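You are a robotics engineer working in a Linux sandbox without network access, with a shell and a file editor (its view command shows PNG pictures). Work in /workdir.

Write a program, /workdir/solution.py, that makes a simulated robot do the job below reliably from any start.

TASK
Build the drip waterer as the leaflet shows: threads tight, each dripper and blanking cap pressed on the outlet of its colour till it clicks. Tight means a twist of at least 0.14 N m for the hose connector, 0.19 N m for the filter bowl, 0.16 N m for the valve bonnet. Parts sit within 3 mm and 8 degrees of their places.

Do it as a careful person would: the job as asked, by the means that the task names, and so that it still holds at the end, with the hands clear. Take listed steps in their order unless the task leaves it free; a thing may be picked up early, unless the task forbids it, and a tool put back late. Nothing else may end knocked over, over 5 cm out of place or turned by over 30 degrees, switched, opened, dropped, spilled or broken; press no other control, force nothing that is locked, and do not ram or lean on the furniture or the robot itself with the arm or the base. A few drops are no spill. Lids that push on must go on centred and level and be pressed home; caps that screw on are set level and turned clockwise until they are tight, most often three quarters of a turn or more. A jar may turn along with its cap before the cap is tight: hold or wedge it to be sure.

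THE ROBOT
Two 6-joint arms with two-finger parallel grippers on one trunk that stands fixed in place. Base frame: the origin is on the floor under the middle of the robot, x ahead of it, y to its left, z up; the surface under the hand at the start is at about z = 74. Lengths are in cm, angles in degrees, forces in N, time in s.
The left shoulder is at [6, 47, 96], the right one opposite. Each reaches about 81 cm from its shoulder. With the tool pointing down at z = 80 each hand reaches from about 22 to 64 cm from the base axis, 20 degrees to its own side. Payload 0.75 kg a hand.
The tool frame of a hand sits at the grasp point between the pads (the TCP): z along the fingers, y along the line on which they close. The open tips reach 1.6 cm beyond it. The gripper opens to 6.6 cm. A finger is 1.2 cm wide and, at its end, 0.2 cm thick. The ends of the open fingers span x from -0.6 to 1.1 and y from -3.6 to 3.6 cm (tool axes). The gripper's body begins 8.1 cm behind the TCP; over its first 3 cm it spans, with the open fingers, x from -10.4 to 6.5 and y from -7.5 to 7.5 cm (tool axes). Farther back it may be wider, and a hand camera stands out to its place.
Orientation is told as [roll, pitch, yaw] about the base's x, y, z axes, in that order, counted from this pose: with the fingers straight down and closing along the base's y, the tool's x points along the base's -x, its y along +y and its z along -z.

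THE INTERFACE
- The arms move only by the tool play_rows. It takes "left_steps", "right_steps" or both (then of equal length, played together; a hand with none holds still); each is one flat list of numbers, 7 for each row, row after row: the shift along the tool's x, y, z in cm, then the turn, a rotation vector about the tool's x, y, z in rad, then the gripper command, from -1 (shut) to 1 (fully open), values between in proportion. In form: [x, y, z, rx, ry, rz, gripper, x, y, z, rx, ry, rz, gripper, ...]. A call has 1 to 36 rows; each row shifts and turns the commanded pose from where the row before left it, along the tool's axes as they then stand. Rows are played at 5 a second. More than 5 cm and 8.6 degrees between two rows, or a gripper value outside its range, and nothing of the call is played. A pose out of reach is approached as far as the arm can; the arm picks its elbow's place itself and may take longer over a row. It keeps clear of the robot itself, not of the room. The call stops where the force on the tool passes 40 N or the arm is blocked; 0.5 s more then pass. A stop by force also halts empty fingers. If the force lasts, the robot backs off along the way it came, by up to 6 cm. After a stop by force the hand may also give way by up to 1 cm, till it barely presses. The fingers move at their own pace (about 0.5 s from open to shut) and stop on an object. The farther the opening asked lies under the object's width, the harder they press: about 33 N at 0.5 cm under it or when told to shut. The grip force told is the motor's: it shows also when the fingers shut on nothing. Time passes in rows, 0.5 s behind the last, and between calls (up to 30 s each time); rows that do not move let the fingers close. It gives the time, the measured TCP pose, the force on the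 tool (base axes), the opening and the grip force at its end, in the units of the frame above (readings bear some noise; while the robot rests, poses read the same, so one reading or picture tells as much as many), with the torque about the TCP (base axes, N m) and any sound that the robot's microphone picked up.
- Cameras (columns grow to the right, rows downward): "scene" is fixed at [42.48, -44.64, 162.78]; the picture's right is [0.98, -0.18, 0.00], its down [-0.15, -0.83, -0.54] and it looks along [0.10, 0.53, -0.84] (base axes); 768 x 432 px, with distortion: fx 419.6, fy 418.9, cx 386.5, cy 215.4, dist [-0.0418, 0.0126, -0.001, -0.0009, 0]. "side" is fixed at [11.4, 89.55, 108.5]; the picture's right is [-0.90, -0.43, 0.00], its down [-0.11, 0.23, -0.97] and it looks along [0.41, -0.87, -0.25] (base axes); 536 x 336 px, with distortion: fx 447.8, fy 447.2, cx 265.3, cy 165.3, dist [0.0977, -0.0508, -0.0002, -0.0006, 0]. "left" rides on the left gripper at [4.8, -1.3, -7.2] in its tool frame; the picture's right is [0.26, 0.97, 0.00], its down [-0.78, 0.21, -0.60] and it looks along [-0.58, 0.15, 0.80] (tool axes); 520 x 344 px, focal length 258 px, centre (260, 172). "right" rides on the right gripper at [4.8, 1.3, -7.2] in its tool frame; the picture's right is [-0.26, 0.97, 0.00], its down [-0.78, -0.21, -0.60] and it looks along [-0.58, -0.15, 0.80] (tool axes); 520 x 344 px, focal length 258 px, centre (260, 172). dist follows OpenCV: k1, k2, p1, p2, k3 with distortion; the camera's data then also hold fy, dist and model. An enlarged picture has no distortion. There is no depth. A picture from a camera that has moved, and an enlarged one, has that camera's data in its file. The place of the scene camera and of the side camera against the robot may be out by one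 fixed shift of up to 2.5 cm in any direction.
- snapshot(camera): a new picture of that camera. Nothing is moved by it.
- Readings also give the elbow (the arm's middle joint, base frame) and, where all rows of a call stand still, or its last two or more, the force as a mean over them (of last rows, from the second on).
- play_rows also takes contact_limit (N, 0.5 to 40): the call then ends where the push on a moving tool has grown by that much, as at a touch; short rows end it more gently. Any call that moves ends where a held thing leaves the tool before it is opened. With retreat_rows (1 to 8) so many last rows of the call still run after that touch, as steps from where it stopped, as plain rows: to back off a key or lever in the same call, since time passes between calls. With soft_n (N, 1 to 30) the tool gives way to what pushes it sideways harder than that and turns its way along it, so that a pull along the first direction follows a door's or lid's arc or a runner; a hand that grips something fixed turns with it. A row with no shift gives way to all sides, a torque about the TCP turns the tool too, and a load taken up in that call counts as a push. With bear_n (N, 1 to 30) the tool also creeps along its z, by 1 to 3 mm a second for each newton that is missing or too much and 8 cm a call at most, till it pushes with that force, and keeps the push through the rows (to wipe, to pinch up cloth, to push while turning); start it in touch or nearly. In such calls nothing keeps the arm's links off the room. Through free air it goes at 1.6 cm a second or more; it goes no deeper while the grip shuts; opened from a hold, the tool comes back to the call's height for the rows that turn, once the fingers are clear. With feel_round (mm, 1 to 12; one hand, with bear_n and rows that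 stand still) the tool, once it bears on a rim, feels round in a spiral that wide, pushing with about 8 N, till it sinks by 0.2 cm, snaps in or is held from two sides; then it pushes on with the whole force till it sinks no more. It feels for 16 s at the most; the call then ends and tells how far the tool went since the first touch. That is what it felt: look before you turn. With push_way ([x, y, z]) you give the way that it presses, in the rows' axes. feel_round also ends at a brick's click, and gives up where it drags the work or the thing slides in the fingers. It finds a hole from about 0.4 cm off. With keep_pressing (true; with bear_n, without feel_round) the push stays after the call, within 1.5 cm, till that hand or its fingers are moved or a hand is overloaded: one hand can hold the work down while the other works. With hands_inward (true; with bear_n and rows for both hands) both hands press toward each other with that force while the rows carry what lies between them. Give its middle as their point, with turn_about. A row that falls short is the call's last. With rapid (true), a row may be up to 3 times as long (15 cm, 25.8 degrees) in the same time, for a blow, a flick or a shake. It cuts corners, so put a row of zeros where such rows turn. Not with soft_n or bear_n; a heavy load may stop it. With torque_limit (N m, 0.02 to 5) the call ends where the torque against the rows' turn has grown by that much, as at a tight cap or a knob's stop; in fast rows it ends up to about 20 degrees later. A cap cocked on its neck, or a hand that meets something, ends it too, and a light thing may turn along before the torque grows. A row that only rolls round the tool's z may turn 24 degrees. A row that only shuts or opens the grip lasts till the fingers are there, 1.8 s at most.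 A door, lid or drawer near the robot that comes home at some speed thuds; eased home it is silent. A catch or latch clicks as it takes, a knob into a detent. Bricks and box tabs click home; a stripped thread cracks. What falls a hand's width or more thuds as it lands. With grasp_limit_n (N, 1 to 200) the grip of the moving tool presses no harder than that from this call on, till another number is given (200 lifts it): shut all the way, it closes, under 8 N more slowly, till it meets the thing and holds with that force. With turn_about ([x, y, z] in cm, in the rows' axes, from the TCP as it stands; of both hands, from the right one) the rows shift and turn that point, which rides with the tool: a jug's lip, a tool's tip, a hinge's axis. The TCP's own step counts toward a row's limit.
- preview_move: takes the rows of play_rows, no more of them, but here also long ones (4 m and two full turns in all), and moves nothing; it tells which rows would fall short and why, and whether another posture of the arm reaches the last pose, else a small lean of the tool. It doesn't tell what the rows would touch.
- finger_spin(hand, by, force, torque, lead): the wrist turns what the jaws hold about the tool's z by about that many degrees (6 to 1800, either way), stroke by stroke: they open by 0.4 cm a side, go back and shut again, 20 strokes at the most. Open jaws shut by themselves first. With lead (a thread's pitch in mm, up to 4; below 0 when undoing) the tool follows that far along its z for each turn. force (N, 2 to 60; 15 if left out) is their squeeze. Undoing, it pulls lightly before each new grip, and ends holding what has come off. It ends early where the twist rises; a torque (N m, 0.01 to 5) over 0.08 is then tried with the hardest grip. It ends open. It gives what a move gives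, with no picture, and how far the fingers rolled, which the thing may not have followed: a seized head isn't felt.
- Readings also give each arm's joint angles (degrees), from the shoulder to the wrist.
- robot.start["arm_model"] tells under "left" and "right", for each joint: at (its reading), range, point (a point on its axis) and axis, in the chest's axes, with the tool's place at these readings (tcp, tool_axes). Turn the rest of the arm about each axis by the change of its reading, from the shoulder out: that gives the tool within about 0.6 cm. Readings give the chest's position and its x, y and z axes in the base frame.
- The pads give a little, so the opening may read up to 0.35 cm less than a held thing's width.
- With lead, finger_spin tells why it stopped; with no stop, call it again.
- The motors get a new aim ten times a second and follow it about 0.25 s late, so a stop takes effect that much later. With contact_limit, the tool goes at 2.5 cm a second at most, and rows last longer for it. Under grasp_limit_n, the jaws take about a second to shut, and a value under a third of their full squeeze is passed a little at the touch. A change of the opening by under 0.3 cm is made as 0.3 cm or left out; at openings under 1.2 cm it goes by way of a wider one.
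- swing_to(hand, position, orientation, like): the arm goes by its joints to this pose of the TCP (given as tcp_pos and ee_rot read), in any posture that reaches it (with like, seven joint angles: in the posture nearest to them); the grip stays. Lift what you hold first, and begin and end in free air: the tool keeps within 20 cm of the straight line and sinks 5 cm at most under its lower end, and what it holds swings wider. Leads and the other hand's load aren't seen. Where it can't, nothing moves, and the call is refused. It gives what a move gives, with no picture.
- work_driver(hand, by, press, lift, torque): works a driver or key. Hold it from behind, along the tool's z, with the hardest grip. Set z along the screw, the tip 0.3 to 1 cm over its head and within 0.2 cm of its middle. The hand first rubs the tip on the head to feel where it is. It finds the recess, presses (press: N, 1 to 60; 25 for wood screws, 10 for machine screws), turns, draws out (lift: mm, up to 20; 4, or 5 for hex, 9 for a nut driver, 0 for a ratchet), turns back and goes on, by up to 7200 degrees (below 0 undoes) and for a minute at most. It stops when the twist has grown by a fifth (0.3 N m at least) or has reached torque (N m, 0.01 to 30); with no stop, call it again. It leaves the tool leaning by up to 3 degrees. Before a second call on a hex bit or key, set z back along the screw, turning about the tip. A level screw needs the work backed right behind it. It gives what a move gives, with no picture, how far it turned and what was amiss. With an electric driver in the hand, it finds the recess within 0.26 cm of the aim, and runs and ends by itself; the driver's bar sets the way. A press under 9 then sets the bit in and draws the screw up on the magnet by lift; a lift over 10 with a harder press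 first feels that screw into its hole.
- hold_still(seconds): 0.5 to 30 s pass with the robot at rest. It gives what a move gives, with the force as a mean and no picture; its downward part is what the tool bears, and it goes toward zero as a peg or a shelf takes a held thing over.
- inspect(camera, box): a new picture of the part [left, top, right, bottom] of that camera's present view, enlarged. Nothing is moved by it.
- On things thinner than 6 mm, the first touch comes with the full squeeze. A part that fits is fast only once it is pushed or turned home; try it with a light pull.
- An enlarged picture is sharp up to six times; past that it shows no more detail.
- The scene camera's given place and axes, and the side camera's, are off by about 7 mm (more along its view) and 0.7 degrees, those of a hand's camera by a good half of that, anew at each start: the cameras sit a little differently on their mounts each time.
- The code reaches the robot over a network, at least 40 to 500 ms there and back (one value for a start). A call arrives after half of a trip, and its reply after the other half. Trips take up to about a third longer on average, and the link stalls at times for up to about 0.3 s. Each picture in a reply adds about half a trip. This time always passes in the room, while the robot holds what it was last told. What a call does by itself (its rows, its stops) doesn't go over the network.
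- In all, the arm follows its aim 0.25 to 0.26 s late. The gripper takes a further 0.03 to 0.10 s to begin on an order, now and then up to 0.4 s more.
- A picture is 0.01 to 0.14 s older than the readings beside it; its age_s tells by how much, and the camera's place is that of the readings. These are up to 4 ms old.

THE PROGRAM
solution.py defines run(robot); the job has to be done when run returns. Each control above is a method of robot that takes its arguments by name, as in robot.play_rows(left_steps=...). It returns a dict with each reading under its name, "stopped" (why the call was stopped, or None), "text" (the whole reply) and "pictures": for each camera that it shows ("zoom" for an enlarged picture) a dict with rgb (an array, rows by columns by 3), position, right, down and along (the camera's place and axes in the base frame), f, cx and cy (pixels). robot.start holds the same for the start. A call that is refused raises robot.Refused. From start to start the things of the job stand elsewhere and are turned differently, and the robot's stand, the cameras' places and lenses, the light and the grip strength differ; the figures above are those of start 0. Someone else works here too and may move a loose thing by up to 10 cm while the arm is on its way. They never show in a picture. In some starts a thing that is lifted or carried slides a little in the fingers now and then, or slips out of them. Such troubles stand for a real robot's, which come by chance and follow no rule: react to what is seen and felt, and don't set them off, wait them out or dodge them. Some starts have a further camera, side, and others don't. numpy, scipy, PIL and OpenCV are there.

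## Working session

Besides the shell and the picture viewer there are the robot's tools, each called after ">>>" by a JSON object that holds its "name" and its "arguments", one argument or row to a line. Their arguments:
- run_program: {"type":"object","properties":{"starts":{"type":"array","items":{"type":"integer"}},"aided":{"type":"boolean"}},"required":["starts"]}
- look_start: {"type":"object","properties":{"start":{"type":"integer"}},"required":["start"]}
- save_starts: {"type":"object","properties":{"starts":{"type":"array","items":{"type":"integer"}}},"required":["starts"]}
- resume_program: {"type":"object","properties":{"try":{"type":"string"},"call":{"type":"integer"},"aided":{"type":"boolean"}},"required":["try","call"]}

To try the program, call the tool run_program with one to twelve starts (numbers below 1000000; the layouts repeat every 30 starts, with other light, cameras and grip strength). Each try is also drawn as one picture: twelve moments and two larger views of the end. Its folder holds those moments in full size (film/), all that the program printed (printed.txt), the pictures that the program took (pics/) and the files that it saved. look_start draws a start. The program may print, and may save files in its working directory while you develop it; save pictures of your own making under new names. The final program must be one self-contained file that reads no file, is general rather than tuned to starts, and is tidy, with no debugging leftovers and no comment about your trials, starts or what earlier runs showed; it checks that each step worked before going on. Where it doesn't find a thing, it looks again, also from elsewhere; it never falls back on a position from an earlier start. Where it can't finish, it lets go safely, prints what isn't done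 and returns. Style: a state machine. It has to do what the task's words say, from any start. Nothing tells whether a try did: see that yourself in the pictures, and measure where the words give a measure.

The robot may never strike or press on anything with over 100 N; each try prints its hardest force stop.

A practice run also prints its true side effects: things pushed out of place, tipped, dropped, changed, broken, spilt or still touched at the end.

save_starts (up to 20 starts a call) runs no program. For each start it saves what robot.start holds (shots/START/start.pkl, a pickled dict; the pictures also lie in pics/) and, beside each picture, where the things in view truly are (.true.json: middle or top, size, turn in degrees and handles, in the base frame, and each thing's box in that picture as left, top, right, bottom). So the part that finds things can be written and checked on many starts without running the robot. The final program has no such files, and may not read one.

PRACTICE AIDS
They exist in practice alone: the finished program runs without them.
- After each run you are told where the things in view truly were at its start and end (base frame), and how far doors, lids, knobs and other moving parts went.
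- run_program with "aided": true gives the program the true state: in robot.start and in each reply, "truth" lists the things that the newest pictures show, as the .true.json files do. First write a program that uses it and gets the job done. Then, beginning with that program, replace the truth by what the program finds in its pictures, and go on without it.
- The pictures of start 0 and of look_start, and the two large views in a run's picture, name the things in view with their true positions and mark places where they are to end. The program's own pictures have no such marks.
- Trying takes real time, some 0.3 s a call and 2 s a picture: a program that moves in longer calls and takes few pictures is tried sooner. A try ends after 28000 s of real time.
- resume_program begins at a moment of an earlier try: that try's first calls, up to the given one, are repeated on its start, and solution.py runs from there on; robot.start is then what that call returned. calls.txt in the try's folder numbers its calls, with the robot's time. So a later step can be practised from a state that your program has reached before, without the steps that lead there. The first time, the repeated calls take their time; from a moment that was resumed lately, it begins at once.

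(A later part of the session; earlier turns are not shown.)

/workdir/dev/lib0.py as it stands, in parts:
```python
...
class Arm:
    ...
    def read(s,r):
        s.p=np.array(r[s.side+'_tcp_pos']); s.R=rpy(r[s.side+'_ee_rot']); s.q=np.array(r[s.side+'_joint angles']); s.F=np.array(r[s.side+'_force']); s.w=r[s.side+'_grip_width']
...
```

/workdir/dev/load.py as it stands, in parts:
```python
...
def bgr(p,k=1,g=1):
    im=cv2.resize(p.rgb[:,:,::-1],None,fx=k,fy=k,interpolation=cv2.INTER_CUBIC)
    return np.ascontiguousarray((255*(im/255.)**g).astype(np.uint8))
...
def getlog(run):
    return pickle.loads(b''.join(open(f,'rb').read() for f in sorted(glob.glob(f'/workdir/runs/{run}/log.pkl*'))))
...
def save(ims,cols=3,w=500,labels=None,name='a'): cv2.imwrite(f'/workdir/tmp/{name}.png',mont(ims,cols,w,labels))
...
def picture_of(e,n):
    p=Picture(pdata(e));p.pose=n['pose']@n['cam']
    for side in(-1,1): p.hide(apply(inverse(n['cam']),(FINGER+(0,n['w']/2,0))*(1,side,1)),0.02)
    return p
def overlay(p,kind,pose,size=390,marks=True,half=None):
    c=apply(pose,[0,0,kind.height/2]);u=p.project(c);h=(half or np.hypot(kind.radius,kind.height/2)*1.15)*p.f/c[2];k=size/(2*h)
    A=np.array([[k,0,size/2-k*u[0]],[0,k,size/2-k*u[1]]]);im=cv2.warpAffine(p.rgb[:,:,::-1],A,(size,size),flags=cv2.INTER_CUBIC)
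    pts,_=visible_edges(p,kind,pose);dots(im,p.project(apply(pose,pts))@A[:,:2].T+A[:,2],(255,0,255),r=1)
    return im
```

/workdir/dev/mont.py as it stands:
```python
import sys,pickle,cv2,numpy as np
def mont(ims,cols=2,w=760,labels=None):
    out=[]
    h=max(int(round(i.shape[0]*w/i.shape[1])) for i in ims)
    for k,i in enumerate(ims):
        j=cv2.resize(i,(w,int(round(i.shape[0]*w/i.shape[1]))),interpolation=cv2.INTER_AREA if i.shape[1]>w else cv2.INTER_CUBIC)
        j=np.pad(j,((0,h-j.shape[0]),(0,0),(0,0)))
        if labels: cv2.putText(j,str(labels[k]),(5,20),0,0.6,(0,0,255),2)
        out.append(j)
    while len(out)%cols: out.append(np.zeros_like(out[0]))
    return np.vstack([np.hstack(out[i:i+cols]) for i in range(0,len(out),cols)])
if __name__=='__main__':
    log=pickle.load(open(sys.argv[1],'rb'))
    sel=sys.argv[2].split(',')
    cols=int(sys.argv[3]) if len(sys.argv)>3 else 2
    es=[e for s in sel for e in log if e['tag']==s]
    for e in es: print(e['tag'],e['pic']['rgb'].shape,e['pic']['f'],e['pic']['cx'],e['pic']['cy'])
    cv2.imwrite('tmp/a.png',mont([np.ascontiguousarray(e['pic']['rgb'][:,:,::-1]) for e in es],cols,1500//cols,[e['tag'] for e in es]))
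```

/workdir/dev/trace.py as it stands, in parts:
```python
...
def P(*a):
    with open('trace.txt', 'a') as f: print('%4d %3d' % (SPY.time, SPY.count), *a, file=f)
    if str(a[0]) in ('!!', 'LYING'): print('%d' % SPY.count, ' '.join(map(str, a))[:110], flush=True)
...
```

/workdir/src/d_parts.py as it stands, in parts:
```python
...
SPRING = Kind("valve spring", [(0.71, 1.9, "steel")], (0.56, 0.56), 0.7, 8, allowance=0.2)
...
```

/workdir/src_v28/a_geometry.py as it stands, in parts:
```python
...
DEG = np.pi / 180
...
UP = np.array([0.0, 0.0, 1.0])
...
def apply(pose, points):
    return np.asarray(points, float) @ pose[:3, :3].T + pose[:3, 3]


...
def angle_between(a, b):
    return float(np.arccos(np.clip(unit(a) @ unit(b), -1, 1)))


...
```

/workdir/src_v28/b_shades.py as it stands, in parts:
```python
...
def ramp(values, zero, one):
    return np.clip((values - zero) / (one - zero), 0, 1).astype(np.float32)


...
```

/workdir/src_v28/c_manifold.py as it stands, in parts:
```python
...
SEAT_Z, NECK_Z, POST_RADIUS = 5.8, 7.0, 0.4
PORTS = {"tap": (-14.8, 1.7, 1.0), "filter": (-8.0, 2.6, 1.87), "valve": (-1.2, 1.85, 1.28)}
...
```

>>> {"name": "run_program", "arguments": {
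  "starts": [125,163,175,177,178,179,184,187,190,191,198,204],
  "aided": true
}}

```text
start 125: the program ran to its end; ended at 1348 s after 823 calls; force stops 0; side effects: none; picture: runs/035_start125/film.png
truly, at the start (base frame, cm): drip manifold middle [55.1, 17.4, 77.5], turned -101.0 degrees; filter screen middle [49.0, 54.0, 76.6], turned -68.0 degrees; valve piston middle [55.4, 45.4, 75.7], turned -60.0 degrees; valve spring middle [55.8, 39.5, 75.0], turned -98.0 degrees; filter bowl middle [52.1, 63.6, 77.1], turned -115.0 degrees; valve bonnet middle [60.9, 60.9, 76.5], turned -122.0 degrees; hose connector middle [45.2, 46.5, 76.1], turned -122.0 degrees; blue dripper middle [64.7, -4.9, 75.5], turned -109.0 degrees; yellow dripper middle [38.6, 0.7, 75.5], turned -102.0 degrees; green dripper middle [62.4, -23.6, 75.5], turned -63.0 degrees; red dripper middle [36.7, -6.0, 75.5], turned -91.0 degrees; blanking cap middle [49.8, -3.7, 74.9], turned -76.0 degrees; blanking cap middle [55.6, -20.7, 74.9], turned -110.0 degrees
truly, at the end (base frame, cm): drip manifold middle [46.6, 8.4, 77.5], turned -93.0 degrees; filter screen middle [47.0, 16.4, 82.4], turned -114.0 degrees; valve piston middle [47.2, 9.0, 81.9], turned -114.0 degrees; valve spring middle [43.2, 15.3, 76.8], turned -174.0 degrees; filter bowl middle [46.9, 16.4, 82.9], turned 178.0 degrees; valve bonnet middle [60.9, 60.9, 76.5], turned -122.0 degrees; hose connector middle [45.2, 46.5, 76.1], turned -122.0 degrees; blue dripper middle [64.7, -4.9, 75.5], turned -109.0 degrees; yellow dripper middle [46.7, -20.0, 75.5], turned -124.0 degrees; green dripper middle [62.4, -23.6, 75.5], turned -63.0 degrees; red dripper middle [36.7, -6.0, 75.5], turned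 -91.0 degrees; blanking cap middle [54.9, -29.3, 74.9], turned -102.0 degrees; blanking cap middle [55.6, -20.7, 74.9], turned -110.0 degrees
820 !! survey  GiveUp the valve spring can't be found
Not finished: the valve spring can't be found. Not done: valve spring, valve bonnet, hose connector, blue dripper, yellow dripper, green dripper, red dripper, blanking cap, blanking cap.
left: 9 {'states': 76, 'surveys': 8, 'moves': 2, 'pulls': 2, 'vain surveys': 6}

start 163: the program ran to its end; ended at 1883 s after 1170 calls; force stops 0; side effects: none; picture: runs/035_start163/film.png
truly, at the start (base frame, cm): drip manifold middle [54.6, 17.1, 77.5], turned -85.0 degrees; filter screen middle [51.0, 52.5, 76.6], turned -62.0 degrees; valve piston middle [67.2, 43.9, 75.7], turned -102.0 degrees; valve spring middle [63.2, 44.7, 75.0], turned -85.0 degrees; filter bowl middle [43.4, 53.4, 77.1], turned -126.0 degrees; valve bonnet middle [64.2, 52.2, 76.5], turned -66.0 degrees; hose connector middle [53.2, 43.1, 76.1], turned -83.0 degrees; blue dripper middle [59.3, -16.0, 75.5], turned -77.0 degrees; yellow dripper middle [39.2, 0.3, 75.5], turned -106.0 degrees; green dripper middle [40.3, -12.0, 75.5], turned -62.0 degrees; red dripper middle [46.3, -4.0, 75.5], turned -84.0 degrees; blanking cap middle [53.7, -4.1, 74.9], turned -57.0 degrees; blanking cap middle [53.3, -23.1, 74.9], turned -57.0 degrees
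truly, at the end (base frame, cm): drip manifold middle [43.3, 9.2, 77.5], turned -76.0 degrees; filter screen middle [41.4, 16.9, 82.4], turned -113.0 degrees; valve piston middle [43.0, 10.3, 81.5], turned -75.0 degrees; valve spring middle [43.0, 10.3, 83.2], turned -117.0 degrees; filter bowl middle [41.4, 16.9, 82.9], turned 174.0 degrees; valve bonnet middle [43.0, 10.3, 82.4], turned -115.0 degrees; hose connector middle [39.7, 23.5, 82.0], turned -134.0 degrees; blue dripper middle [47.0, 4.9, 81.4], turned -55.0 degrees; yellow dripper middle [49.2, -4.0, 81.4], turned -116.0 degrees; green dripper middle [43.1, -0.8, 81.4], turned -51.0 degrees; red dripper middle [44.2, -5.2, 81.4], turned -83.0 degrees; blanking cap middle [48.1, 0.5, 80.7], turned -57.0 degrees; blanking cap middle [42.0, 3.7, 80.7], turned -28.0 degrees
left: 0 {'states': 135, 'surveys': 1, 'moves': 3, 'pulls': 2}

start 175: the program ran to its end; ended at 1744 s after 978 calls; force stops 0; side effects: none; picture: runs/035_start175/film.png
truly, at the start (base frame, cm): drip manifold middle [49.9, 13.1, 77.5], turned -106.0 degrees; filter screen middle [47.3, 39.6, 76.6], turned -94.0 degrees; valve piston middle [63.0, 38.2, 75.7], turned -118.0 degrees; valve spring middle [55.0, 40.2, 75.0], turned -88.0 degrees; filter bowl middle [39.1, 41.6, 77.1], turned -111.0 degrees; valve bonnet middle [52.1, 49.0, 76.5], turned -117.0 degrees; hose connector middle [55.2, 35.4, 76.1], turned -74.0 degrees; blue dripper middle [45.1, -12.9, 75.5], turned -85.0 degrees; yellow dripper middle [39.5, -15.7, 75.5], turned -89.0 degrees; green dripper middle [47.6, -29.9, 75.5], turned -80.0 degrees; red dripper middle [53.7, -25.9, 75.5], turned -102.0 degrees; blanking cap middle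 [59.2, -14.2, 74.9], turned -97.0 degrees; blanking cap middle [66.9, -21.6, 74.9], turned -88.0 degrees
truly, at the end (base frame, cm): drip manifold middle [44.8, 11.0, 77.5], turned -102.0 degrees; filter screen middle [46.5, 18.7, 82.4], turned -115.0 degrees; valve piston middle [45.0, 12.1, 81.5], turned -146.0 degrees; valve spring middle [45.1, 12.2, 83.2], turned -46.0 degrees; filter bowl middle [46.5, 18.8, 82.9], turned -149.0 degrees; valve bonnet middle [45.0, 12.1, 82.4], turned -175.0 degrees; hose connector middle [47.9, 25.4, 82.0], turned -152.0 degrees; blue dripper middle [46.2, 5.5, 81.4], turned -50.0 degrees; yellow dripper middle [44.3, -3.5, 81.4], turned -81.0 degrees; green dripper middle [40.2, 2.1, 81.4], turned -46.0 degrees; red dripper middle [39.2, -2.4, 81.4], turned -72.0 degrees; blanking cap middle [41.2, 6.6, 80.7], turned -60.0 degrees; blanking cap middle [45.3, 1.0, 80.7], turned -51.0 degrees
225 !! screw filter bowl Obstructed out of reach
left: 0 {'states': 120, 'surveys': 1, 'pulls': 1, 'bumps': 1}

start 177: the program ran to its end; ended at 1730 s after 1055 calls; force stops 0; side effects: none; picture: runs/035_start177/film.png
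truly, at the start (base frame, cm): drip manifold middle [54.0, 17.4, 77.5], turned -65.0 degrees; filter screen middle [47.0, 40.7, 76.6], turned -68.0 degrees; valve piston middle [70.4, 29.3, 75.7], turned -90.0 degrees; valve spring middle [54.4, 50.2, 75.0], turned -103.0 degrees; filter bowl middle [45.1, 48.4, 77.1], turned -84.0 degrees; valve bonnet middle [70.5, 59.0, 76.5], turned -125.0 degrees; hose connector middle [62.1, 41.5, 76.1], turned -107.0 degrees; blue dripper middle [66.8, -17.8, 75.5], turned -93.0 degrees; yellow dripper middle [46.5, -5.1, 75.5], turned -100.0 degrees; green dripper middle [44.6, -21.4, 75.5], turned -89.0 degrees; red dripper middle [58.6, -12.7, 75.5], turned -124.0 degrees; blanking cap middle [57.9, -7.6, 74.9], turned -101.0 degrees; blanking cap middle [54.6, -27.2, 74.9], turned -59.0 degrees
truly, at the end (base frame, cm): drip manifold middle [45.1, 6.1, 77.5], turned -52.0 degrees; filter screen middle [40.1, 12.3, 82.4], turned -114.0 degrees; valve piston middle [44.3, 7.0, 81.5], turned -53.0 degrees; valve spring middle [44.0, 7.2, 83.6], turned -68.0 degrees; filter bowl middle [40.1, 12.3, 82.9], turned -127.0 degrees; valve bonnet middle [70.5, 59.0, 76.5], turned -125.0 degrees; hose connector middle [62.1, 41.5, 76.1], turned -107.0 degrees; blue dripper middle [66.8, -17.8, 75.5], turned -93.0 degrees; yellow dripper middle [34.3, -6.1, 75.5], turned -90.0 degrees; green dripper middle [44.6, -21.4, 75.5], turned -89.0 degrees; red dripper middle [58.6, -12.7, 75.5], turned -124.0 degrees; blanking cap middle [59.6, -7.2, 74.9], turned -67.0 degrees; blanking cap middle [54.6, -27.2, 74.9], turned -59.0 degrees
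1052 !! survey  GiveUp the valve spring can't be found
Not finished: the valve spring can't be found. Not done: valve spring, valve bonnet, hose connector, blue dripper, yellow dripper, green dripper, red dripper, blanking cap, blanking cap.
left: 9 {'states': 102, 'surveys': 12, 'moves': 4, 'pulls': 4, 'vain surveys': 6}

start 178: the program ran to its end; ended at 2009 s after 1063 calls; force stops 0; side effects: none; picture: runs/035_start178/film.png
truly, at the start (base frame, cm): drip manifold middle [48.8, 7.0, 77.5], turned -100.0 degrees; filter screen middle [51.5, 38.8, 76.6], turned -106.0 degrees; valve piston middle [56.5, 29.1, 75.7], turned -127.0 degrees; valve spring middle [61.3, 34.8, 75.0], turned -66.0 degrees; filter bowl middle [64.2, 41.4, 77.1], turned -102.0 degrees; valve bonnet middle [54.7, 48.7, 76.5], turned -115.0 degrees; hose connector middle [44.6, 30.5, 76.1], turned -96.0 degrees; blue dripper middle [63.8, -16.7, 75.5], turned -92.0 degrees; yellow dripper middle [63.1, -9.6, 75.5], turned -82.0 degrees; green dripper middle [51.7, -28.2, 75.5], turned -70.0 degrees; red dripper middle [52.8, -22.4, 75.5], turned -102.0 degrees; blanking cap middle [53.9, -14.4, 74.9], turned -109.0 degrees; blanking cap middle [59.1, -34.3, 74.9], turned -76.0 degrees
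truly, at the end (base frame, cm): drip manifold middle [44.6, 8.8, 77.5], turned -92.0 degrees; filter screen middle [44.8, 16.8, 82.4], turned -131.0 degrees; valve piston middle [44.6, 10.0, 81.5], turned -175.0 degrees; valve spring middle [44.6, 10.0, 83.2], turned -98.0 degrees; filter bowl middle [44.8, 16.8, 82.9], turned -151.0 degrees; valve bonnet middle [44.7, 10.0, 82.4], turned -152.0 degrees; hose connector middle [45.0, 23.6, 82.0], turned -117.0 degrees; blue dripper middle [47.1, 3.8, 81.4], turned -43.0 degrees; yellow dripper middle [46.8, -5.4, 81.4], turned -77.0 degrees; green dripper middle [41.8, -0.7, 81.4], turned -52.0 degrees; red dripper middle [41.6, -5.3, 81.4], turned -79.0 degrees; blanking cap middle [47.0, -0.8, 80.7], turned -97.0 degrees; blanking cap middle [41.9, 3.9, 80.7], turned -12.0 degrees
left: 0 {'states': 121, 'surveys': 2, 'pulls': 1}

start 179: the program ran to its end; ended at 1906 s after 1293 calls; force stops 1, the hardest at 46 N; side effects: none; picture: runs/035_start179/film.png
truly, at the start (base frame, cm): drip manifold middle [50.1, 13.5, 77.5], turned -94.0 degrees; filter screen middle [45.6, 44.2, 76.6], turned -103.0 degrees; valve piston middle [61.8, 38.0, 75.7], turned -109.0 degrees; valve spring middle [70.3, 38.3, 75.0], turned -83.0 degrees; filter bowl middle [42.3, 51.9, 77.1], turned -101.0 degrees; valve bonnet middle [72.9, 44.6, 76.5], turned -101.0 degrees; hose connector middle [56.1, 36.2, 76.1], turned -103.0 degrees; blue dripper middle [64.6, -18.4, 75.5], turned -128.0 degrees; yellow dripper middle [43.2, -10.6, 75.5], turned -115.0 degrees; green dripper middle [52.9, -29.8, 75.5], turned -77.0 degrees; red dripper middle [48.7, -22.6, 75.5], turned -78.0 degrees; blanking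 cap middle [59.8, -17.8, 74.9], turned -93.0 degrees; blanking cap middle [70.0, -19.0, 74.9], turned -128.0 degrees
truly, at the end (base frame, cm): drip manifold middle [43.7, 10.5, 77.5], turned -90.0 degrees; filter screen middle [43.6, 18.5, 82.4], turned -134.0 degrees; valve piston middle [43.8, 11.6, 81.5], turned -121.0 degrees; valve spring middle [43.8, 11.6, 83.2], turned 72.0 degrees; filter bowl middle [43.7, 18.5, 82.9], turned -134.0 degrees; valve bonnet middle [43.7, 11.7, 82.4], turned -178.0 degrees; hose connector middle [43.7, 25.3, 82.0], turned -161.0 degrees; blue dripper middle [46.4, 5.5, 81.4], turned -88.0 degrees; yellow dripper middle [46.4, -3.7, 81.4], turned -140.0 degrees; green dripper middle [41.2, 0.9, 81.4], turned -43.0 degrees; red dripper middle [41.2, -3.7, 81.4], turned -59.0 degrees; blanking cap middle [46.4, 0.9, 80.7], turned -68.0 degrees
456 !! take valve spring Obstructed stopped in row 1 (left hand): the force on the tool passed its limit at 46 N (
left: 0 {'states': 152, 'surveys': 2, 'pulls': 1, 'moves': 4, 'bumps': 1}

start 184: the program ran to its end; ended at 1754 s after 1087 calls; force stops 0; side effects: none; picture: runs/035_start184/film.png
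truly, at the start (base frame, cm): drip manifold middle [59.9, 9.1, 77.5], turned -74.0 degrees; filter screen middle [62.4, 46.7, 76.6], turned -93.0 degrees; valve piston middle [56.1, 38.1, 75.7], turned -85.0 degrees; valve spring middle [46.0, 38.5, 75.0], turned -56.0 degrees; filter bowl middle [41.8, 47.8, 77.1], turned -120.0 degrees; valve bonnet middle [55.7, 53.3, 76.5], turned -102.0 degrees; hose connector middle [56.4, 32.2, 76.1], turned -80.0 degrees; blue dripper middle [50.7, -18.9, 75.5], turned -91.0 degrees; yellow dripper middle [41.2, -16.7, 75.5], turned -83.0 degrees; green dripper middle [49.8, -29.5, 75.5], turned -108.0 degrees; red dripper middle [45.6, -11.6, 75.5], turned -89.0 degrees; blanking cap middle [50.6, -14.3, 74.9], turned -102.0 degrees; blanking cap middle [67.0, -28.0, 74.9], turned -95.0 degrees
truly, at the end (base frame, cm): drip manifold middle [45.2, 4.9, 77.5], turned -58.0 degrees; filter screen middle [41.0, 11.7, 82.4], turned -132.0 degrees; valve piston middle [44.6, 5.9, 81.5], turned -69.0 degrees; valve spring middle [44.6, 5.9, 83.2], turned -86.0 degrees; filter bowl middle [40.9, 11.7, 82.9], turned -177.0 degrees; valve bonnet middle [44.6, 6.0, 82.4], turned -161.0 degrees; hose connector middle [37.3, 17.4, 82.0], turned -126.0 degrees; blue dripper middle [50.1, 2.1, 81.4], turned -96.0 degrees; yellow dripper middle [55.1, -5.6, 81.4], turned -81.0 degrees; green dripper middle [48.2, -4.6, 81.4], turned -86.0 degrees; red dripper middle [50.7, -8.4, 81.4], turned -90.0 degrees; blanking cap middle [52.6, -1.8, 80.7], turned -176.0 degrees; blanking cap middle [45.7, -0.7, 80.7], turned -41.0 degrees
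left: 0 {'states': 131, 'surveys': 2, 'moves': 1, 'pulls': 3, 'lost': 1}

start 187: the program ran to its end; ended at 1733 s after 950 calls; force stops 0; side effects: none; picture: runs/035_start187/film.png
truly, at the start (base frame, cm): drip manifold middle [59.4, 11.0, 77.5], turned -85.0 degrees; filter screen middle [47.9, 38.2, 76.6], turned -81.0 degrees; valve piston middle [69.2, 33.4, 75.7], turned -81.0 degrees; valve spring middle [62.6, 41.4, 75.0], turned -111.0 degrees; filter bowl middle [38.8, 49.5, 77.1], turned -53.0 degrees; valve bonnet middle [46.2, 53.9, 76.5], turned -65.0 degrees; hose connector middle [57.8, 32.7, 76.1], turned -87.0 degrees; blue dripper middle [71.7, -16.4, 75.5], turned -59.0 degrees; yellow dripper middle [41.4, -8.7, 75.5], turned -74.0 degrees; green dripper middle [61.8, -26.9, 75.5], turned -92.0 degrees; red dripper middle [62.3, -20.0, 75.5], turned -111.0 degrees; blanking cap middle [49.5, -14.1, 74.9], turned -74.0 degrees; blanking cap middle [52.7, -23.4, 74.9], turned -122.0 degrees
truly, at the end (base frame, cm): drip manifold middle [43.6, 7.4, 77.5], turned -71.0 degrees; filter screen middle [41.0, 15.0, 82.4], turned -109.0 degrees; valve piston middle [43.2, 8.6, 81.5], turned -145.0 degrees; valve spring middle [43.2, 8.6, 83.2], turned -156.0 degrees; filter bowl middle [40.9, 15.0, 82.9], turned -97.0 degrees; valve bonnet middle [43.2, 8.6, 82.4], turned -115.0 degrees; hose connector middle [38.7, 21.4, 82.0], turned -118.0 degrees; blue dripper middle [71.7, -16.4, 75.5], turned -59.0 degrees; yellow dripper middle [50.7, -5.1, 81.4], turned -73.0 degrees; green dripper middle [44.3, -2.5, 81.4], turned -42.0 degrees; red dripper middle [45.8, -6.8, 81.4], turned -71.0 degrees; blanking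 cap middle [49.5, -14.1, 74.9], turned -74.0 degrees; blanking cap middle [52.7, -23.4, 74.9], turned -122.0 degrees
947 !! look_again blue dripper GiveUp there is no way to take the blue dripper
Not finished: there is no way to take the blue dripper. Not done: blue dripper, blanking cap, blanking cap.
left: 3 {'states': 125, 'surveys': 5, 'moves': 6, 'pulls': 2}

start 190: the program ran to its end; ended at 1469 s after 959 calls; force stops 0; side effects: none; picture: runs/035_start190/film.png
truly, at the start (base frame, cm): drip manifold middle [57.0, 9.7, 77.5], turned -102.0 degrees; filter screen middle [51.1, 41.0, 76.6], turned -79.0 degrees; valve piston middle [55.4, 35.1, 75.7], turned -60.0 degrees; valve spring middle [49.9, 30.8, 75.0], turned -95.0 degrees; filter bowl middle [42.5, 54.3, 77.1], turned -124.0 degrees; valve bonnet middle [56.1, 54.7, 76.5], turned -55.0 degrees; hose connector middle [44.3, 32.7, 76.1], turned -57.0 degrees; blue dripper middle [62.6, -12.8, 75.5], turned -100.0 degrees; yellow dripper middle [45.6, -11.9, 75.5], turned -64.0 degrees; green dripper middle [44.4, -24.3, 75.5], turned -85.0 degrees; red dripper middle [50.4, -22.0, 75.5], turned -77.0 degrees; blanking cap middle [55.3, -16.2, 74.9], turned -72.0 degrees; blanking cap middle [54.8, -35.7, 74.9], turned -56.0 degrees
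truly, at the end (base frame, cm): drip manifold middle [45.7, 9.3, 77.5], turned -91.0 degrees; filter screen middle [45.9, 17.3, 82.4], turned -110.0 degrees; valve piston middle [45.8, 10.5, 81.5], turned -91.0 degrees; valve spring middle [45.8, 10.4, 83.2], turned -104.0 degrees; filter bowl middle [45.9, 17.3, 82.9], turned 178.0 degrees; valve bonnet middle [45.8, 10.5, 82.4], turned -132.0 degrees; hose connector middle [46.0, 24.1, 82.0], turned -110.0 degrees; blue dripper middle [48.3, 4.3, 81.4], turned -57.0 degrees; yellow dripper middle [48.1, -4.9, 81.4], turned -90.0 degrees; green dripper middle [43.0, -0.2, 81.4], turned -66.0 degrees; red dripper middle [42.9, -4.8, 81.4], turned -58.0 degrees; blanking cap middle [48.2, -0.3, 80.7], turned -54.0 degrees; blanking cap middle [43.1, 4.4, 80.7], turned -22.0 degrees
left: 0 {'states': 119, 'surveys': 1, 'pulls': 2}

start 191: the program ran to its end; ended at 1719 s after 1135 calls; force stops 0; side effects: none; picture: runs/035_start191/film.png
truly, at the start (base frame, cm): drip manifold middle [58.0, 6.8, 77.5], turned -65.0 degrees; filter screen middle [63.2, 32.9, 76.6], turned -110.0 degrees; valve piston middle [56.2, 29.9, 75.7], turned -120.0 degrees; valve spring middle [51.3, 44.9, 75.0], turned -96.0 degrees; filter bowl middle [47.0, 51.4, 77.1], turned -69.0 degrees; valve bonnet middle [56.5, 53.6, 76.5], turned -81.0 degrees; hose connector middle [39.5, 33.1, 76.1], turned -94.0 degrees; blue dripper middle [66.1, -25.1, 75.5], turned -84.0 degrees; yellow dripper middle [47.1, -16.2, 75.5], turned -81.0 degrees; green dripper middle [61.0, -19.2, 75.5], turned -88.0 degrees; red dripper middle [59.0, -26.0, 75.5], turned -88.0 degrees; blanking cap middle [51.9, -16.3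, 74.9], turned -52.0 degrees; blanking cap middle [54.1, -27.5, 74.9], turned -85.0 degrees
truly, at the end (base frame, cm): drip manifold middle [46.1, 4.6, 77.5], turned -56.0 degrees; filter screen middle [41.7, 11.3, 82.4], turned -152.0 degrees; valve piston middle [45.4, 5.6, 81.5], turned -151.0 degrees; valve spring middle [45.4, 5.6, 83.2], turned -148.0 degrees; filter bowl middle [41.6, 11.3, 82.9], turned -115.0 degrees; valve bonnet middle [45.4, 5.6, 82.4], turned -144.0 degrees; hose connector middle [37.9, 16.9, 82.0], turned -131.0 degrees; blue dripper middle [51.0, 1.9, 81.4], turned -50.0 degrees; yellow dripper middle [56.1, -5.8, 81.4], turned -78.0 degrees; green dripper middle [49.2, -4.8, 81.4], turned -36.0 degrees; red dripper middle [51.8, -8.6, 81.4], turned -43.0 degrees; blanking cap middle [53.6, -1.9, 80.7], turned -86.0 degrees; blanking cap middle [46.7, -1.0, 80.7], turned -30.0 degrees
left: 0 {'states': 127, 'surveys': 2, 'pulls': 3}

start 198: the program ran to its end; ended at 2409 s after 1246 calls; force stops 0; side effects: none; picture: runs/035_start198/film.png
truly, at the start (base frame, cm): drip manifold middle [60.8, 17.0, 77.5], turned -66.0 degrees; filter screen middle [56.8, 57.4, 76.6], turned -88.0 degrees; valve piston middle [57.8, 38.8, 75.7], turned -62.0 degrees; valve spring middle [49.3, 44.3, 75.0], turned -58.0 degrees; filter bowl middle [38.5, 61.6, 77.1], turned -54.0 degrees; valve bonnet middle [67.7, 57.4, 76.5], turned -95.0 degrees; hose connector middle [54.9, 44.1, 76.1], turned -98.0 degrees; blue dripper middle [63.5, -10.0, 75.5], turned -63.0 degrees; yellow dripper middle [38.1, 4.8, 75.5], turned -82.0 degrees; green dripper middle [40.7, -9.4, 75.5], turned -122.0 degrees; red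 dripper middle [51.3, -14.5, 75.5], turned -98.0 degrees; blanking cap middle [56.1, -5.4, 74.9], turned -70.0 degrees; blanking cap middle [55.1, -22.7, 74.9], turned -65.0 degrees
truly, at the end (base frame, cm): drip manifold middle [45.9, 5.9, 77.5], turned -50.0 degrees; filter screen middle [40.8, 12.0, 82.4], turned -146.0 degrees; valve piston middle [45.1, 6.8, 81.5], turned -34.0 degrees; valve spring middle [45.2, 6.8, 83.2], turned -108.0 degrees; filter bowl middle [40.7, 12.1, 82.9], turned -135.0 degrees; valve bonnet middle [45.1, 6.8, 82.4], turned -139.0 degrees; hose connector middle [36.4, 17.3, 82.0], turned -162.0 degrees; blue dripper middle [51.1, 3.8, 81.4], turned -57.0 degrees; yellow dripper middle [57.0, -3.3, 81.4], turned -120.0 degrees; green dripper middle [50.0, -3.1, 81.4], turned -133.0 degrees; red dripper middle [53.0, -6.6, 81.4], turned -96.0 degrees; blanking cap middle [54.0, 0.2, 80.7], turned -62.0 degrees; blanking cap middle [47.1, 0.4, 80.7], turned -58.0 degrees
left: 0 {'states': 148, 'surveys': 2, 'moves': 3, 'pulls': 4}

start 204: the program ran to its end; ended at 2620 s after 1607 calls; force stops 11, the hardest at 60 N; side effects: none; picture: runs/035_start204/film.png
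truly, at the start (base frame, cm): drip manifold middle [54.7, 12.6, 77.5], turned -115.0 degrees; filter screen middle [44.4, 35.8, 76.6], turned -109.0 degrees; valve piston middle [63.3, 34.5, 75.7], turned -72.0 degrees; valve spring middle [68.4, 34.2, 75.0], turned -106.0 degrees; filter bowl middle [63.9, 42.4, 77.1], turned -104.0 degrees; valve bonnet middle [54.3, 48.4, 76.5], turned -65.0 degrees; hose connector middle [56.5, 35.6, 76.1], turned -72.0 degrees; blue dripper middle [54.9, -19.7, 75.5], turned -79.0 degrees; yellow dripper middle [37.3, -8.5, 75.5], turned -92.0 degrees; green dripper middle [47.6, -18.0, 75.5], turned -113.0 degrees; red dripper middle [61.2, -10.7, 75.5], turned -64.0 degrees; blanking cap middle [66.5, -9.5, 74.9], turned -124.0 degrees; blanking cap middle [56.6, -31.7, 74.9], turned -51.0 degrees
truly, at the end (base frame, cm): drip manifold middle [44.7, 11.3, 77.5], turned -112.0 degrees; filter screen middle [47.7, 18.7, 82.4], turned -127.0 degrees; valve piston middle [45.1, 12.4, 81.5], turned -99.0 degrees; valve spring middle [36.7, 22.4, 74.7], turned 113.0 degrees; filter bowl middle [47.7, 18.8, 82.9], turned -137.0 degrees; valve bonnet middle [54.3, 48.4, 76.5], turned -65.0 degrees; hose connector middle [56.5, 35.6, 76.1], turned -72.0 degrees; blue dripper middle [54.9, -19.7, 75.5], turned -79.0 degrees; yellow dripper middle [37.3, -8.5, 75.5], turned -92.0 degrees; green dripper middle [47.6, -18.0, 75.5], turned -113.0 degrees; red dripper middle [61.2, -10.7, 75.5], turned -64.0 degrees; blanking cap middle [66.5, -9.5, 74.9], turned -124.0 degrees; blanking cap middle [56.6, -31.7, 74.9], turned -51.0 degrees
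1172 !! set_down valve spring Dropped the fingers are empty
1224 !! take valve spring Obstructed stopped in row 1 (left hand): the force on the tool passed its limit at 55 N (
1257 !! take valve spring Obstructed stopped in row 1 (left hand): the force on the tool passed its limit at 54 N (
1289 !! take valve spring Obstructed stopped in row 1 (left hand): the force on the tool passed its limit at 58 N (
1320 !! take valve spring Obstructed stopped in row 1 (left hand): the force on the tool passed its limit at 48 N (
1350 !! take valve spring Obstructed stopped in row 1 (left hand): the force on the tool passed its limit at 60 N (
1381 !! take valve spring Obstructed stopped in row 1 (left hand): the force on the tool passed its limit at 59 N (
1412 !! take valve spring Obstructed stopped in row 1 (left hand): the force on the tool passed its limit at 58 N (
1443 !! take valve spring Obstructed stopped in row 1 (left hand): the force on the tool passed its limit at 52 N (
1540 !! take valve spring Obstructed stopped in row 1 (left hand): the force on the tool passed its limit at 48 N (
1572 !! take valve spring Obstructed stopped in row 1 (left hand): the force on the tool passed its limit at 48 N (
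1603 !! take valve spring Obstructed stopped in row 1 (left hand): the force on the tool passed its limit at 48 N (
1603 !! after_bump valve spring GiveUp the arm keeps being stopped
Not finished: the arm keeps being stopped. Not done: valve spring, valve bonnet, hose connector, blue dripper, yellow dripper, green dripper, red dripper, blanking cap, blanking cap.
left: 9 {'states': 171, 'surveys': 7, 'pulls': 1, 'lost': 1, 'vain surveys': 3, 'moves': 15, 'drops': 1, 'bumps': 11}
```

```bash
cd /workdir; cat > dev/spring.py <<'EOF'
# spring.py RUN... : estimated vs true offset of the held spring from the piston
exec(open('/workdir/dev/load.py').read())
for run in sys.argv[1:]:
    log=getlog(run);print(run);P={};F={}
    for x in log:
        if x['kind']=='note' and x['tag']=='fit' and x['kind_']=='valve spring': F.setdefault(x['n'],[]).append(x)
        if x['kind']=='note' and x['tag']=='pose': P[x['n']]=x
    k=0
    for e in log:
        if e['kind']=='inspect' and e['tag'] in('align valve spring','insert valve spring') and e['n'] in F:
            t={t['name']:t for t in e['r']['truth']};n=P[e['n']];k+=1
            if k>12: break
            out=''
            for f in F[e['n']]:
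                W=f['cam']@f['T'];out+=' | s%.2f tilt %2.0f in hand %s %3.0f'%(f['s'],angle_between(W[:3,2],UP)/DEG,(n['cam']@f['T'])[:3,3],np.arcsin((n['cam']@f['T'])[0,2])/DEG)
            f=max(F[e['n']],key=lambda f:f['s']);W=f['cam']@f['T'];seat=apply(n['M'],(PORTS['valve'][0],0,SEAT_Z+1.7))
            s,p=t.get('valve spring'),t.get('valve piston')
            print(' ',e['n'],e['tag'][:3],'est',apply(W,0.95*UP)-seat,'true',(np.array(s['centre'])-p['centre'],s['tilt'],p['tilt']) if s and p else None,out)
EOF
python3 dev/spring.py 035_start125 035_start177 035_start204 035_start179 035_start190 | sed 's/array//'
```

```text
035_start125
  502 ali est [-0.07  0.21  4.39] true (([-0.7,  0.7,  3.9]), 1, 34)  | s0.59 tilt  1 in hand [-0.32 -0.1   2.14]   0 | s0.61 tilt  1 in hand [-0.33 -0.1   2.16]  -0
  511 ali est [ 0.14 -0.03  3.18] true (([-0.4,  0.5,  2.7]), 0, 34)  | s0.68 tilt  0 in hand [-0.31 -0.1   2.13]   0
  519 ali est [ 0.09 -0.09  3.11] true (([-0.5,  0.5,  2.7]), 0, 34)  | s0.66 tilt  0 in hand [-0.32 -0.1   2.14]   0 | s0.69 tilt  1 in hand [-0.34 -0.11  2.2 ]  -1
  528 ins est [ 0.06 -0.09  2.61] true (([-0.5,  0.5,  2.1]), 0, 34)  | s0.70 tilt  0 in hand [-0.32 -0.1   2.14]   0
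  533 ali est [ 0.09 -0.16  3.78] true (([-0.5,  0.4,  3.4]), 0, 34)  | s0.67 tilt  1 in hand [-0.32 -0.1   2.14]   0 | s0.68 tilt  2 in hand [-0.37 -0.11  2.25]  -1
  542 ali est [-0.06  0.15  3.04] true (([-0.7,  0.7,  2.6]), 0, 34)  | s0.64 tilt  0 in hand [-0.31 -0.1   2.13]   0 | s0.75 tilt  1 in hand [-0.33 -0.11  2.17]  -0
  549 ali est [-0.08  0.08  3.15] true (([-0.7,  0.7,  2.8]), 1, 34)  | s0.71 tilt  1 in hand [-0.37 -0.11  2.25]  -1
  558 ins est [-0.24  0.11  1.53] true (([-1.1,  0.9,  1.6]), 11, 52)  | s0.65 tilt  2 in hand [-0.13 -0.1   2.29]  -1 | s0.68 tilt  7 in hand [-0.58 -0.16  2.38]   8
035_start177
  679 ali est [ 0.09 -0.01  4.38] true (([-0.1,  0.2,  4.7]), 1, 0)  | s0.67 tilt  1 in hand [-0.12  0.07  2.02]   1 | s0.68 tilt  2 in hand [-0.15  0.07  2.02]   2
  686 ali est [-0.06 -0.01  3.36] true (([-0.3,  0.1,  3.6]), 0, 0)  | s0.73 tilt  0 in hand [-0.06  0.13  1.96]   1
  698 ins est [-0.03 -0.18  2.32] true (([-0.3,  0. ,  2.7]), 2, 0)  | s0.68 tilt  1 in hand [-0.16  0.09  2.06]   1 | s0.68 tilt  2 in hand [-0.01  0.16  1.88]   2
  704 ali est [-0.06 -0.27  4.05] true (([-0.3,  0. ,  4.5]), 3, 0)  | s0.70 tilt  0 in hand [-0.13  0.13  2.08]   1
  711 ali est [-0.12  0.12  3.27] true (([-0.4,  0.3,  3.7]), 2, 0)  | s0.67 tilt  0 in hand [-0.14  0.13  2.08]   1 | s0.71 tilt  2 in hand [-0.19  0.16  2.07]   4
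  720 ins est [-0.66  0.56  1.43] true (([-0.9,  0.7,  2.3]), 32, 0)  | s0.57 tilt  1 in hand [0.3  0.14 2.25]   0 | s0.67 tilt 10 in hand [0.27 0.19 2.17]  12
  726 ali est [-0.68  0.55  4.36] true (([-0.9,  0.6,  5.1]), 33, 0)  | s0.57 tilt  9 in hand [0.38 0.26 2.11]  11 | s0.64 tilt 15 in hand [0.3  0.26 1.93]  17 | s0.61 tilt 13 in hand [0.37 0.25 1.9 ]  15
  772 ali est [-0.09  0.22  4.19] true (([-0.3,  0.4,  4.4]), 0, 0)  | s0.76 tilt  2 in hand [-0.09  0.14  2.12]  -1
  778 ali est [-0.32  0.02  3.09] true (([-0.5,  0.3,  3.4]), 1, 0)  | s0.76 tilt  2 in hand [-0.2   0.03  2.21]   1
  784 ali est [-0.25  0.26  3.36] true (([-0.4,  0.5,  3.5]), 1, 0)  | s0.65 tilt  2 in hand [-0.1   0.13  2.11]  -1 | s0.68 tilt  2 in hand [-0.09  0.13  2.11]  -1
  790 ali est [-0.26 -0.04  3.35] true (([-0.4,  0.3,  3.6]), 1, 0)  | s0.78 tilt  2 in hand [-0.21  0.03  2.21]   1
  796 ali est [-0.24  0.24  3.27] true (([-0.4,  0.4,  3.5]), 1, 0)  | s0.64 tilt  2 in hand [-0.09  0.13  2.11]  -1 | s0.63 tilt  2 in hand [-0.08  0.13  2.11]  -1
035_start204
  334 ali est [-0.1   0.2   4.19] true (([-0.2,  0.3,  4.4]), 1, 0)  | s0.78 tilt  2 in hand [0.11 0.08 2.22] -21
  340 ali est [-0.15  0.12  3.22] true (([-0.4,  0.2,  3.4]), 2, 0)  | s0.86 tilt  0 in hand [0.08 0.09 2.25] -21
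  346 ali est [-0.16  0.02  3.22] true (([-0.4,  0.2,  3.4]), 1, 0)  | s0.84 tilt  0 in hand [0.08 0.09 2.27] -21
  352 ali est [-0.16  0.07  3.14] true (([-0.4,  0.2,  3.3]), 2, 0)  | s0.87 tilt  0 in hand [0.07 0.09 2.29] -21
  358 ali est [-0.16  0.12  3.22] true (([-0.4,  0.2,  3.4]), 2, 0)  | s0.84 tilt  0 in hand [0.08 0.09 2.29] -21
  371 ins est [-0.05 -0.16  2.52] true (([-0.3,  0.1,  2.7]), 3, 0)  | s0.86 tilt  0 in hand [0.08 0.08 2.27] -21
  376 ali est [-0.28 -0.1   3.9 ] true (([-0.5,  0.1,  4. ]), 3, 0)  | s0.88 tilt  0 in hand [0.07 0.09 2.27] -21
  382 ali est [-0.21  0.25  3.16] true (([-0.4,  0.4,  3.3]), 3, 0)  | s0.84 tilt  0 in hand [0.07 0.09 2.25] -21
  388 ali est [-0.21  0.18  3.25] true (([-0.4,  0.4,  3.4]), 3, 0)  | s0.87 tilt  0 in hand [0.06 0.1  2.27] -21
  398 ins est [-0.08  0.01  2.4 ] true (([-0.4,  0.3,  2.6]), 8, 0)  | s0.74 tilt  3 in hand [0.01 0.09 2.29] -18
  403 ali est [-0.32  0.24  3.72] true (([-0.6,  0.5,  4. ]), 9, 0)  | s0.74 tilt  1 in hand [0.01 0.09 2.3 ] -19
  409 ali est [-0.29  0.16  3.15] true (([-0.6,  0.5,  3.4]), 8, 0)  | s0.83 tilt  0 in hand [-0.    0.09  2.31] -19
035_start179
  296 ali est [-0.14  0.06  4.16] true (([-0.3,  0.1,  4.3]), 1, 0)  | s0.72 tilt  0 in hand [0.32 0.12 2.17] -26
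  302 ali est [-0.04  0.1   3.17] true (([-0.3,  0.2,  3.3]), 2, 0)  | s0.73 tilt  0 in hand [0.31 0.13 2.17] -26
  309 ali est [-0.2   0.1   3.34] true (([-0.4,  0.2,  3.5]), 1, 0)  | s0.71 tilt  0 in hand [0.31 0.13 2.18] -26
  315 ali est [-0.14  0.09  3.19] true (([-0.4,  0.2,  3.4]), 1, 0)  | s0.70 tilt  0 in hand [0.3  0.13 2.19] -26
  323 ali est [-0.14 -0.02  3.32] true (([-0.4,  0.1,  3.5]), 1, 0)  | s0.70 tilt  0 in hand [0.3  0.13 2.21] -26
  336 ins est [-0.02 -0.04  2.5 ] true (([-0.3,  0.1,  2.7]), 4, 1)  | s0.80 tilt  0 in hand [0.27 0.14 2.22] -26
  341 ali est [-0.03 -0.12  3.78] true (([-0.2,  0. ,  3.9]), 5, 0)  | s0.77 tilt  0 in hand [0.28 0.13 2.22] -25
  348 ali est [-0.29  0.27  3.24] true (([-0.5,  0.4,  3.4]), 4, 0)  | s0.79 tilt  0 in hand [0.27 0.13 2.22] -25
  356 ali est [-0.23  0.16  3.33] true (([-0.5,  0.3,  3.5]), 4, 0)  | s0.79 tilt  0 in hand [0.26 0.13 2.23] -25
  367 ins est [-0.2   0.05  1.61] true (([-0.7,  0.3,  2.1]), 41, 1)  | s0.60 tilt  1 in hand [0.31 0.13 2.22] -26 | s0.58 tilt  7 in hand [0.02 0.08 2.05] -33
  685 ali est [-0.21  0.23  4.35] true (([-0.3,  0.3,  4.5]), 0, 0)  | s0.71 tilt  1 in hand [-0.11  0.12  2.04]  -0
  693 ali est [-0.32  0.14  3.31] true (([-0.4,  0.3,  3.5]), 1, 0)  | s0.73 tilt  1 in hand [-0.11  0.11  2.03]   0
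035_start190
  362 ali est [ 0.22 -0.25  4.03] true (([ 0. , -0.2,  4.3]), 0, 0)  | s0.61 tilt  1 in hand [-0.07 -0.02  2.27]  -0 | s0.68 tilt  2 in hand [-0.09 -0.01  2.36]  -2
  369 ali est [-0.04 -0.08  3.34] true (([-0.2,  0. ,  3.6]), 0, 0)  | s0.71 tilt  1 in hand [-0.07  0.    2.32]   0
  383 ins est [-0.12 -0.06  1.7 ] true (([-0.2, -0.1,  1.8]), 1, 2)  | s0.68 tilt  0 in hand [-0.01 -0.01  2.2 ]  -1
```

```bash
cd /workdir; cat > tmp/mk.py <<'EOF'
exec(open('/workdir/dev/load.py').read())
import os
D=[]
for run in sorted(os.listdir('runs')):
    if run[:3] not in sys.argv[1:]: continue
    log=getlog(run);P={};F={}
    for x in log:
        if x['kind']=='note' and x['tag']=='fit' and x['kind_']=='valve spring': F.setdefault(x['n'],[]).append(x)
        if x['kind']=='note' and x['tag']=='pose': P[x['n']]=x
    for e in log:
        if e['kind']=='inspect' and 'valve spring' in e['tag'] and e['n'] in F:
            t={t['name']:t for t in e['r']['truth']};nxt=[P[k] for k in sorted(P) if k>e['n']][:1]
            D.append(dict(run=run,e={k:e[k] for k in('n','tag','pics')},n=P[e['n']],fits=F[e['n']],s=t.get('valve spring'),p=t.get('valve piston'),m=t.get('drip manifold')))
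pickle.dump(D,open('data/spring.pkl','wb'));print(len(D),collections.Counter(d['e']['tag'] for d in D));print(D[3]['s'])
EOF
python3 tmp/mk.py 035; cat > tmp/q.py <<'EOF'
exec(open('/workdir/dev/load.py').read())
D=pickle.load(open('data/spring.pkl','rb'));ims=[];L=[]
for run,n in [('204',340),('204',409),('177',686),('177',720),('177',778),('179',348),('179',367),('190',369)]:
    d=[d for d in D if d['run'].endswith(run) and d['e']['n']==n][0];p=picture_of(d['e'],d['n']);f=max(d['fits'],key=lambda f:f['s'])
    ims.append(overlay(p,SPRING,f['T'],size=400,half=1.7));L.append('%s %d tilt %d'%(run,n,d['s']['tilt']))
save(ims,4,400,L)
EOF
rm -f tmp/a.png; python3 tmp/q.py
```

```text
206 Counter({'align valve spring': 97, 'approach valve spring': 37, 'insert valve spring': 27, 'set_down valve spring': 16, 'recheck valve spring': 15, 'check valve spring': 14})
{'name': 'valve spring', 'centre': [46.7, 9.6, 84.8], 'size': [1.5, 1.5, 2.0], 'yaw': -132.0, 'tilt': 0, 'foot_top_z': [83.8, 85.8]}
```

View /workdir/tmp/a.png

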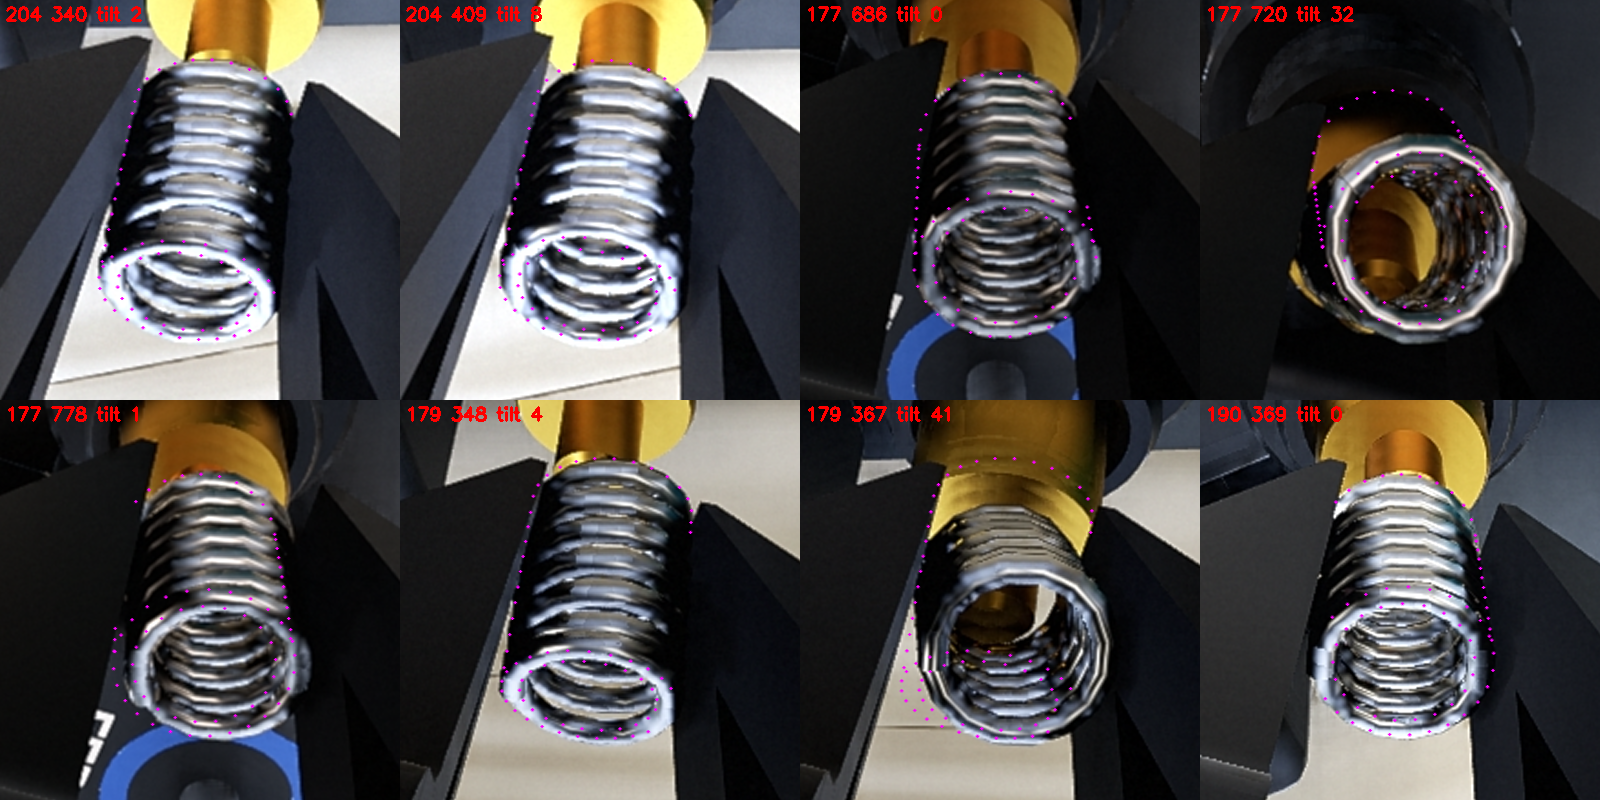

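```bash
cd /workdir; cat > tmp/q.py <<'EOF'
exec(open('/workdir/dev/load.py').read())
D=pickle.load(open('data/spring.pkl','rb'));ims=[];L=[]
def glint(p,scale):
    g=np.log(p.colour.min(2)+12)
    k=cv2.getStructuringElement(cv2.MORPH_ELLIPSE,(int(0.2*scale)|1,)*2)
    rough=cv2.morphologyEx(g,cv2.MORPH_CLOSE,k)-cv2.morphologyEx(g,cv2.MORPH_OPEN,k)
    return ramp(rough,0.1,0.4), cv2.morphologyEx(g,cv2.MORPH_TOPHAT,k)
sel=[('204',409),('177',686),('177',720),('179',348),('190',369)]
S=[[d for d in D if d['run'].endswith(run) and d['e']['n']==n][0] for run,n in sel]+[d for d in D if d['e']['tag'].startswith('approach')][:1]
for d in S:
    p=picture_of(d['e'],d['n']);f=max(d['fits'],key=lambda f:f['s']);sc=p.f/apply(f['T'],UP)[2];a,b=glint(p,sc)
    c=slice(110,410);ims.append(np.vstack([bgr(p,1,0.7)[:,c],np.dstack([np.uint8(a*255)]*3)[:,c],np.dstack([np.uint8(b.clip(0,1)*255)]*3)[:,c]]));L.append('%d'%sc)
cv2.imwrite('tmp/a.png',np.hstack(ims));print(L)
EOF
rm -f tmp/a.png; python3 tmp/q.py
```

```text
['64', '65', '66', '64', '64', '64']
```

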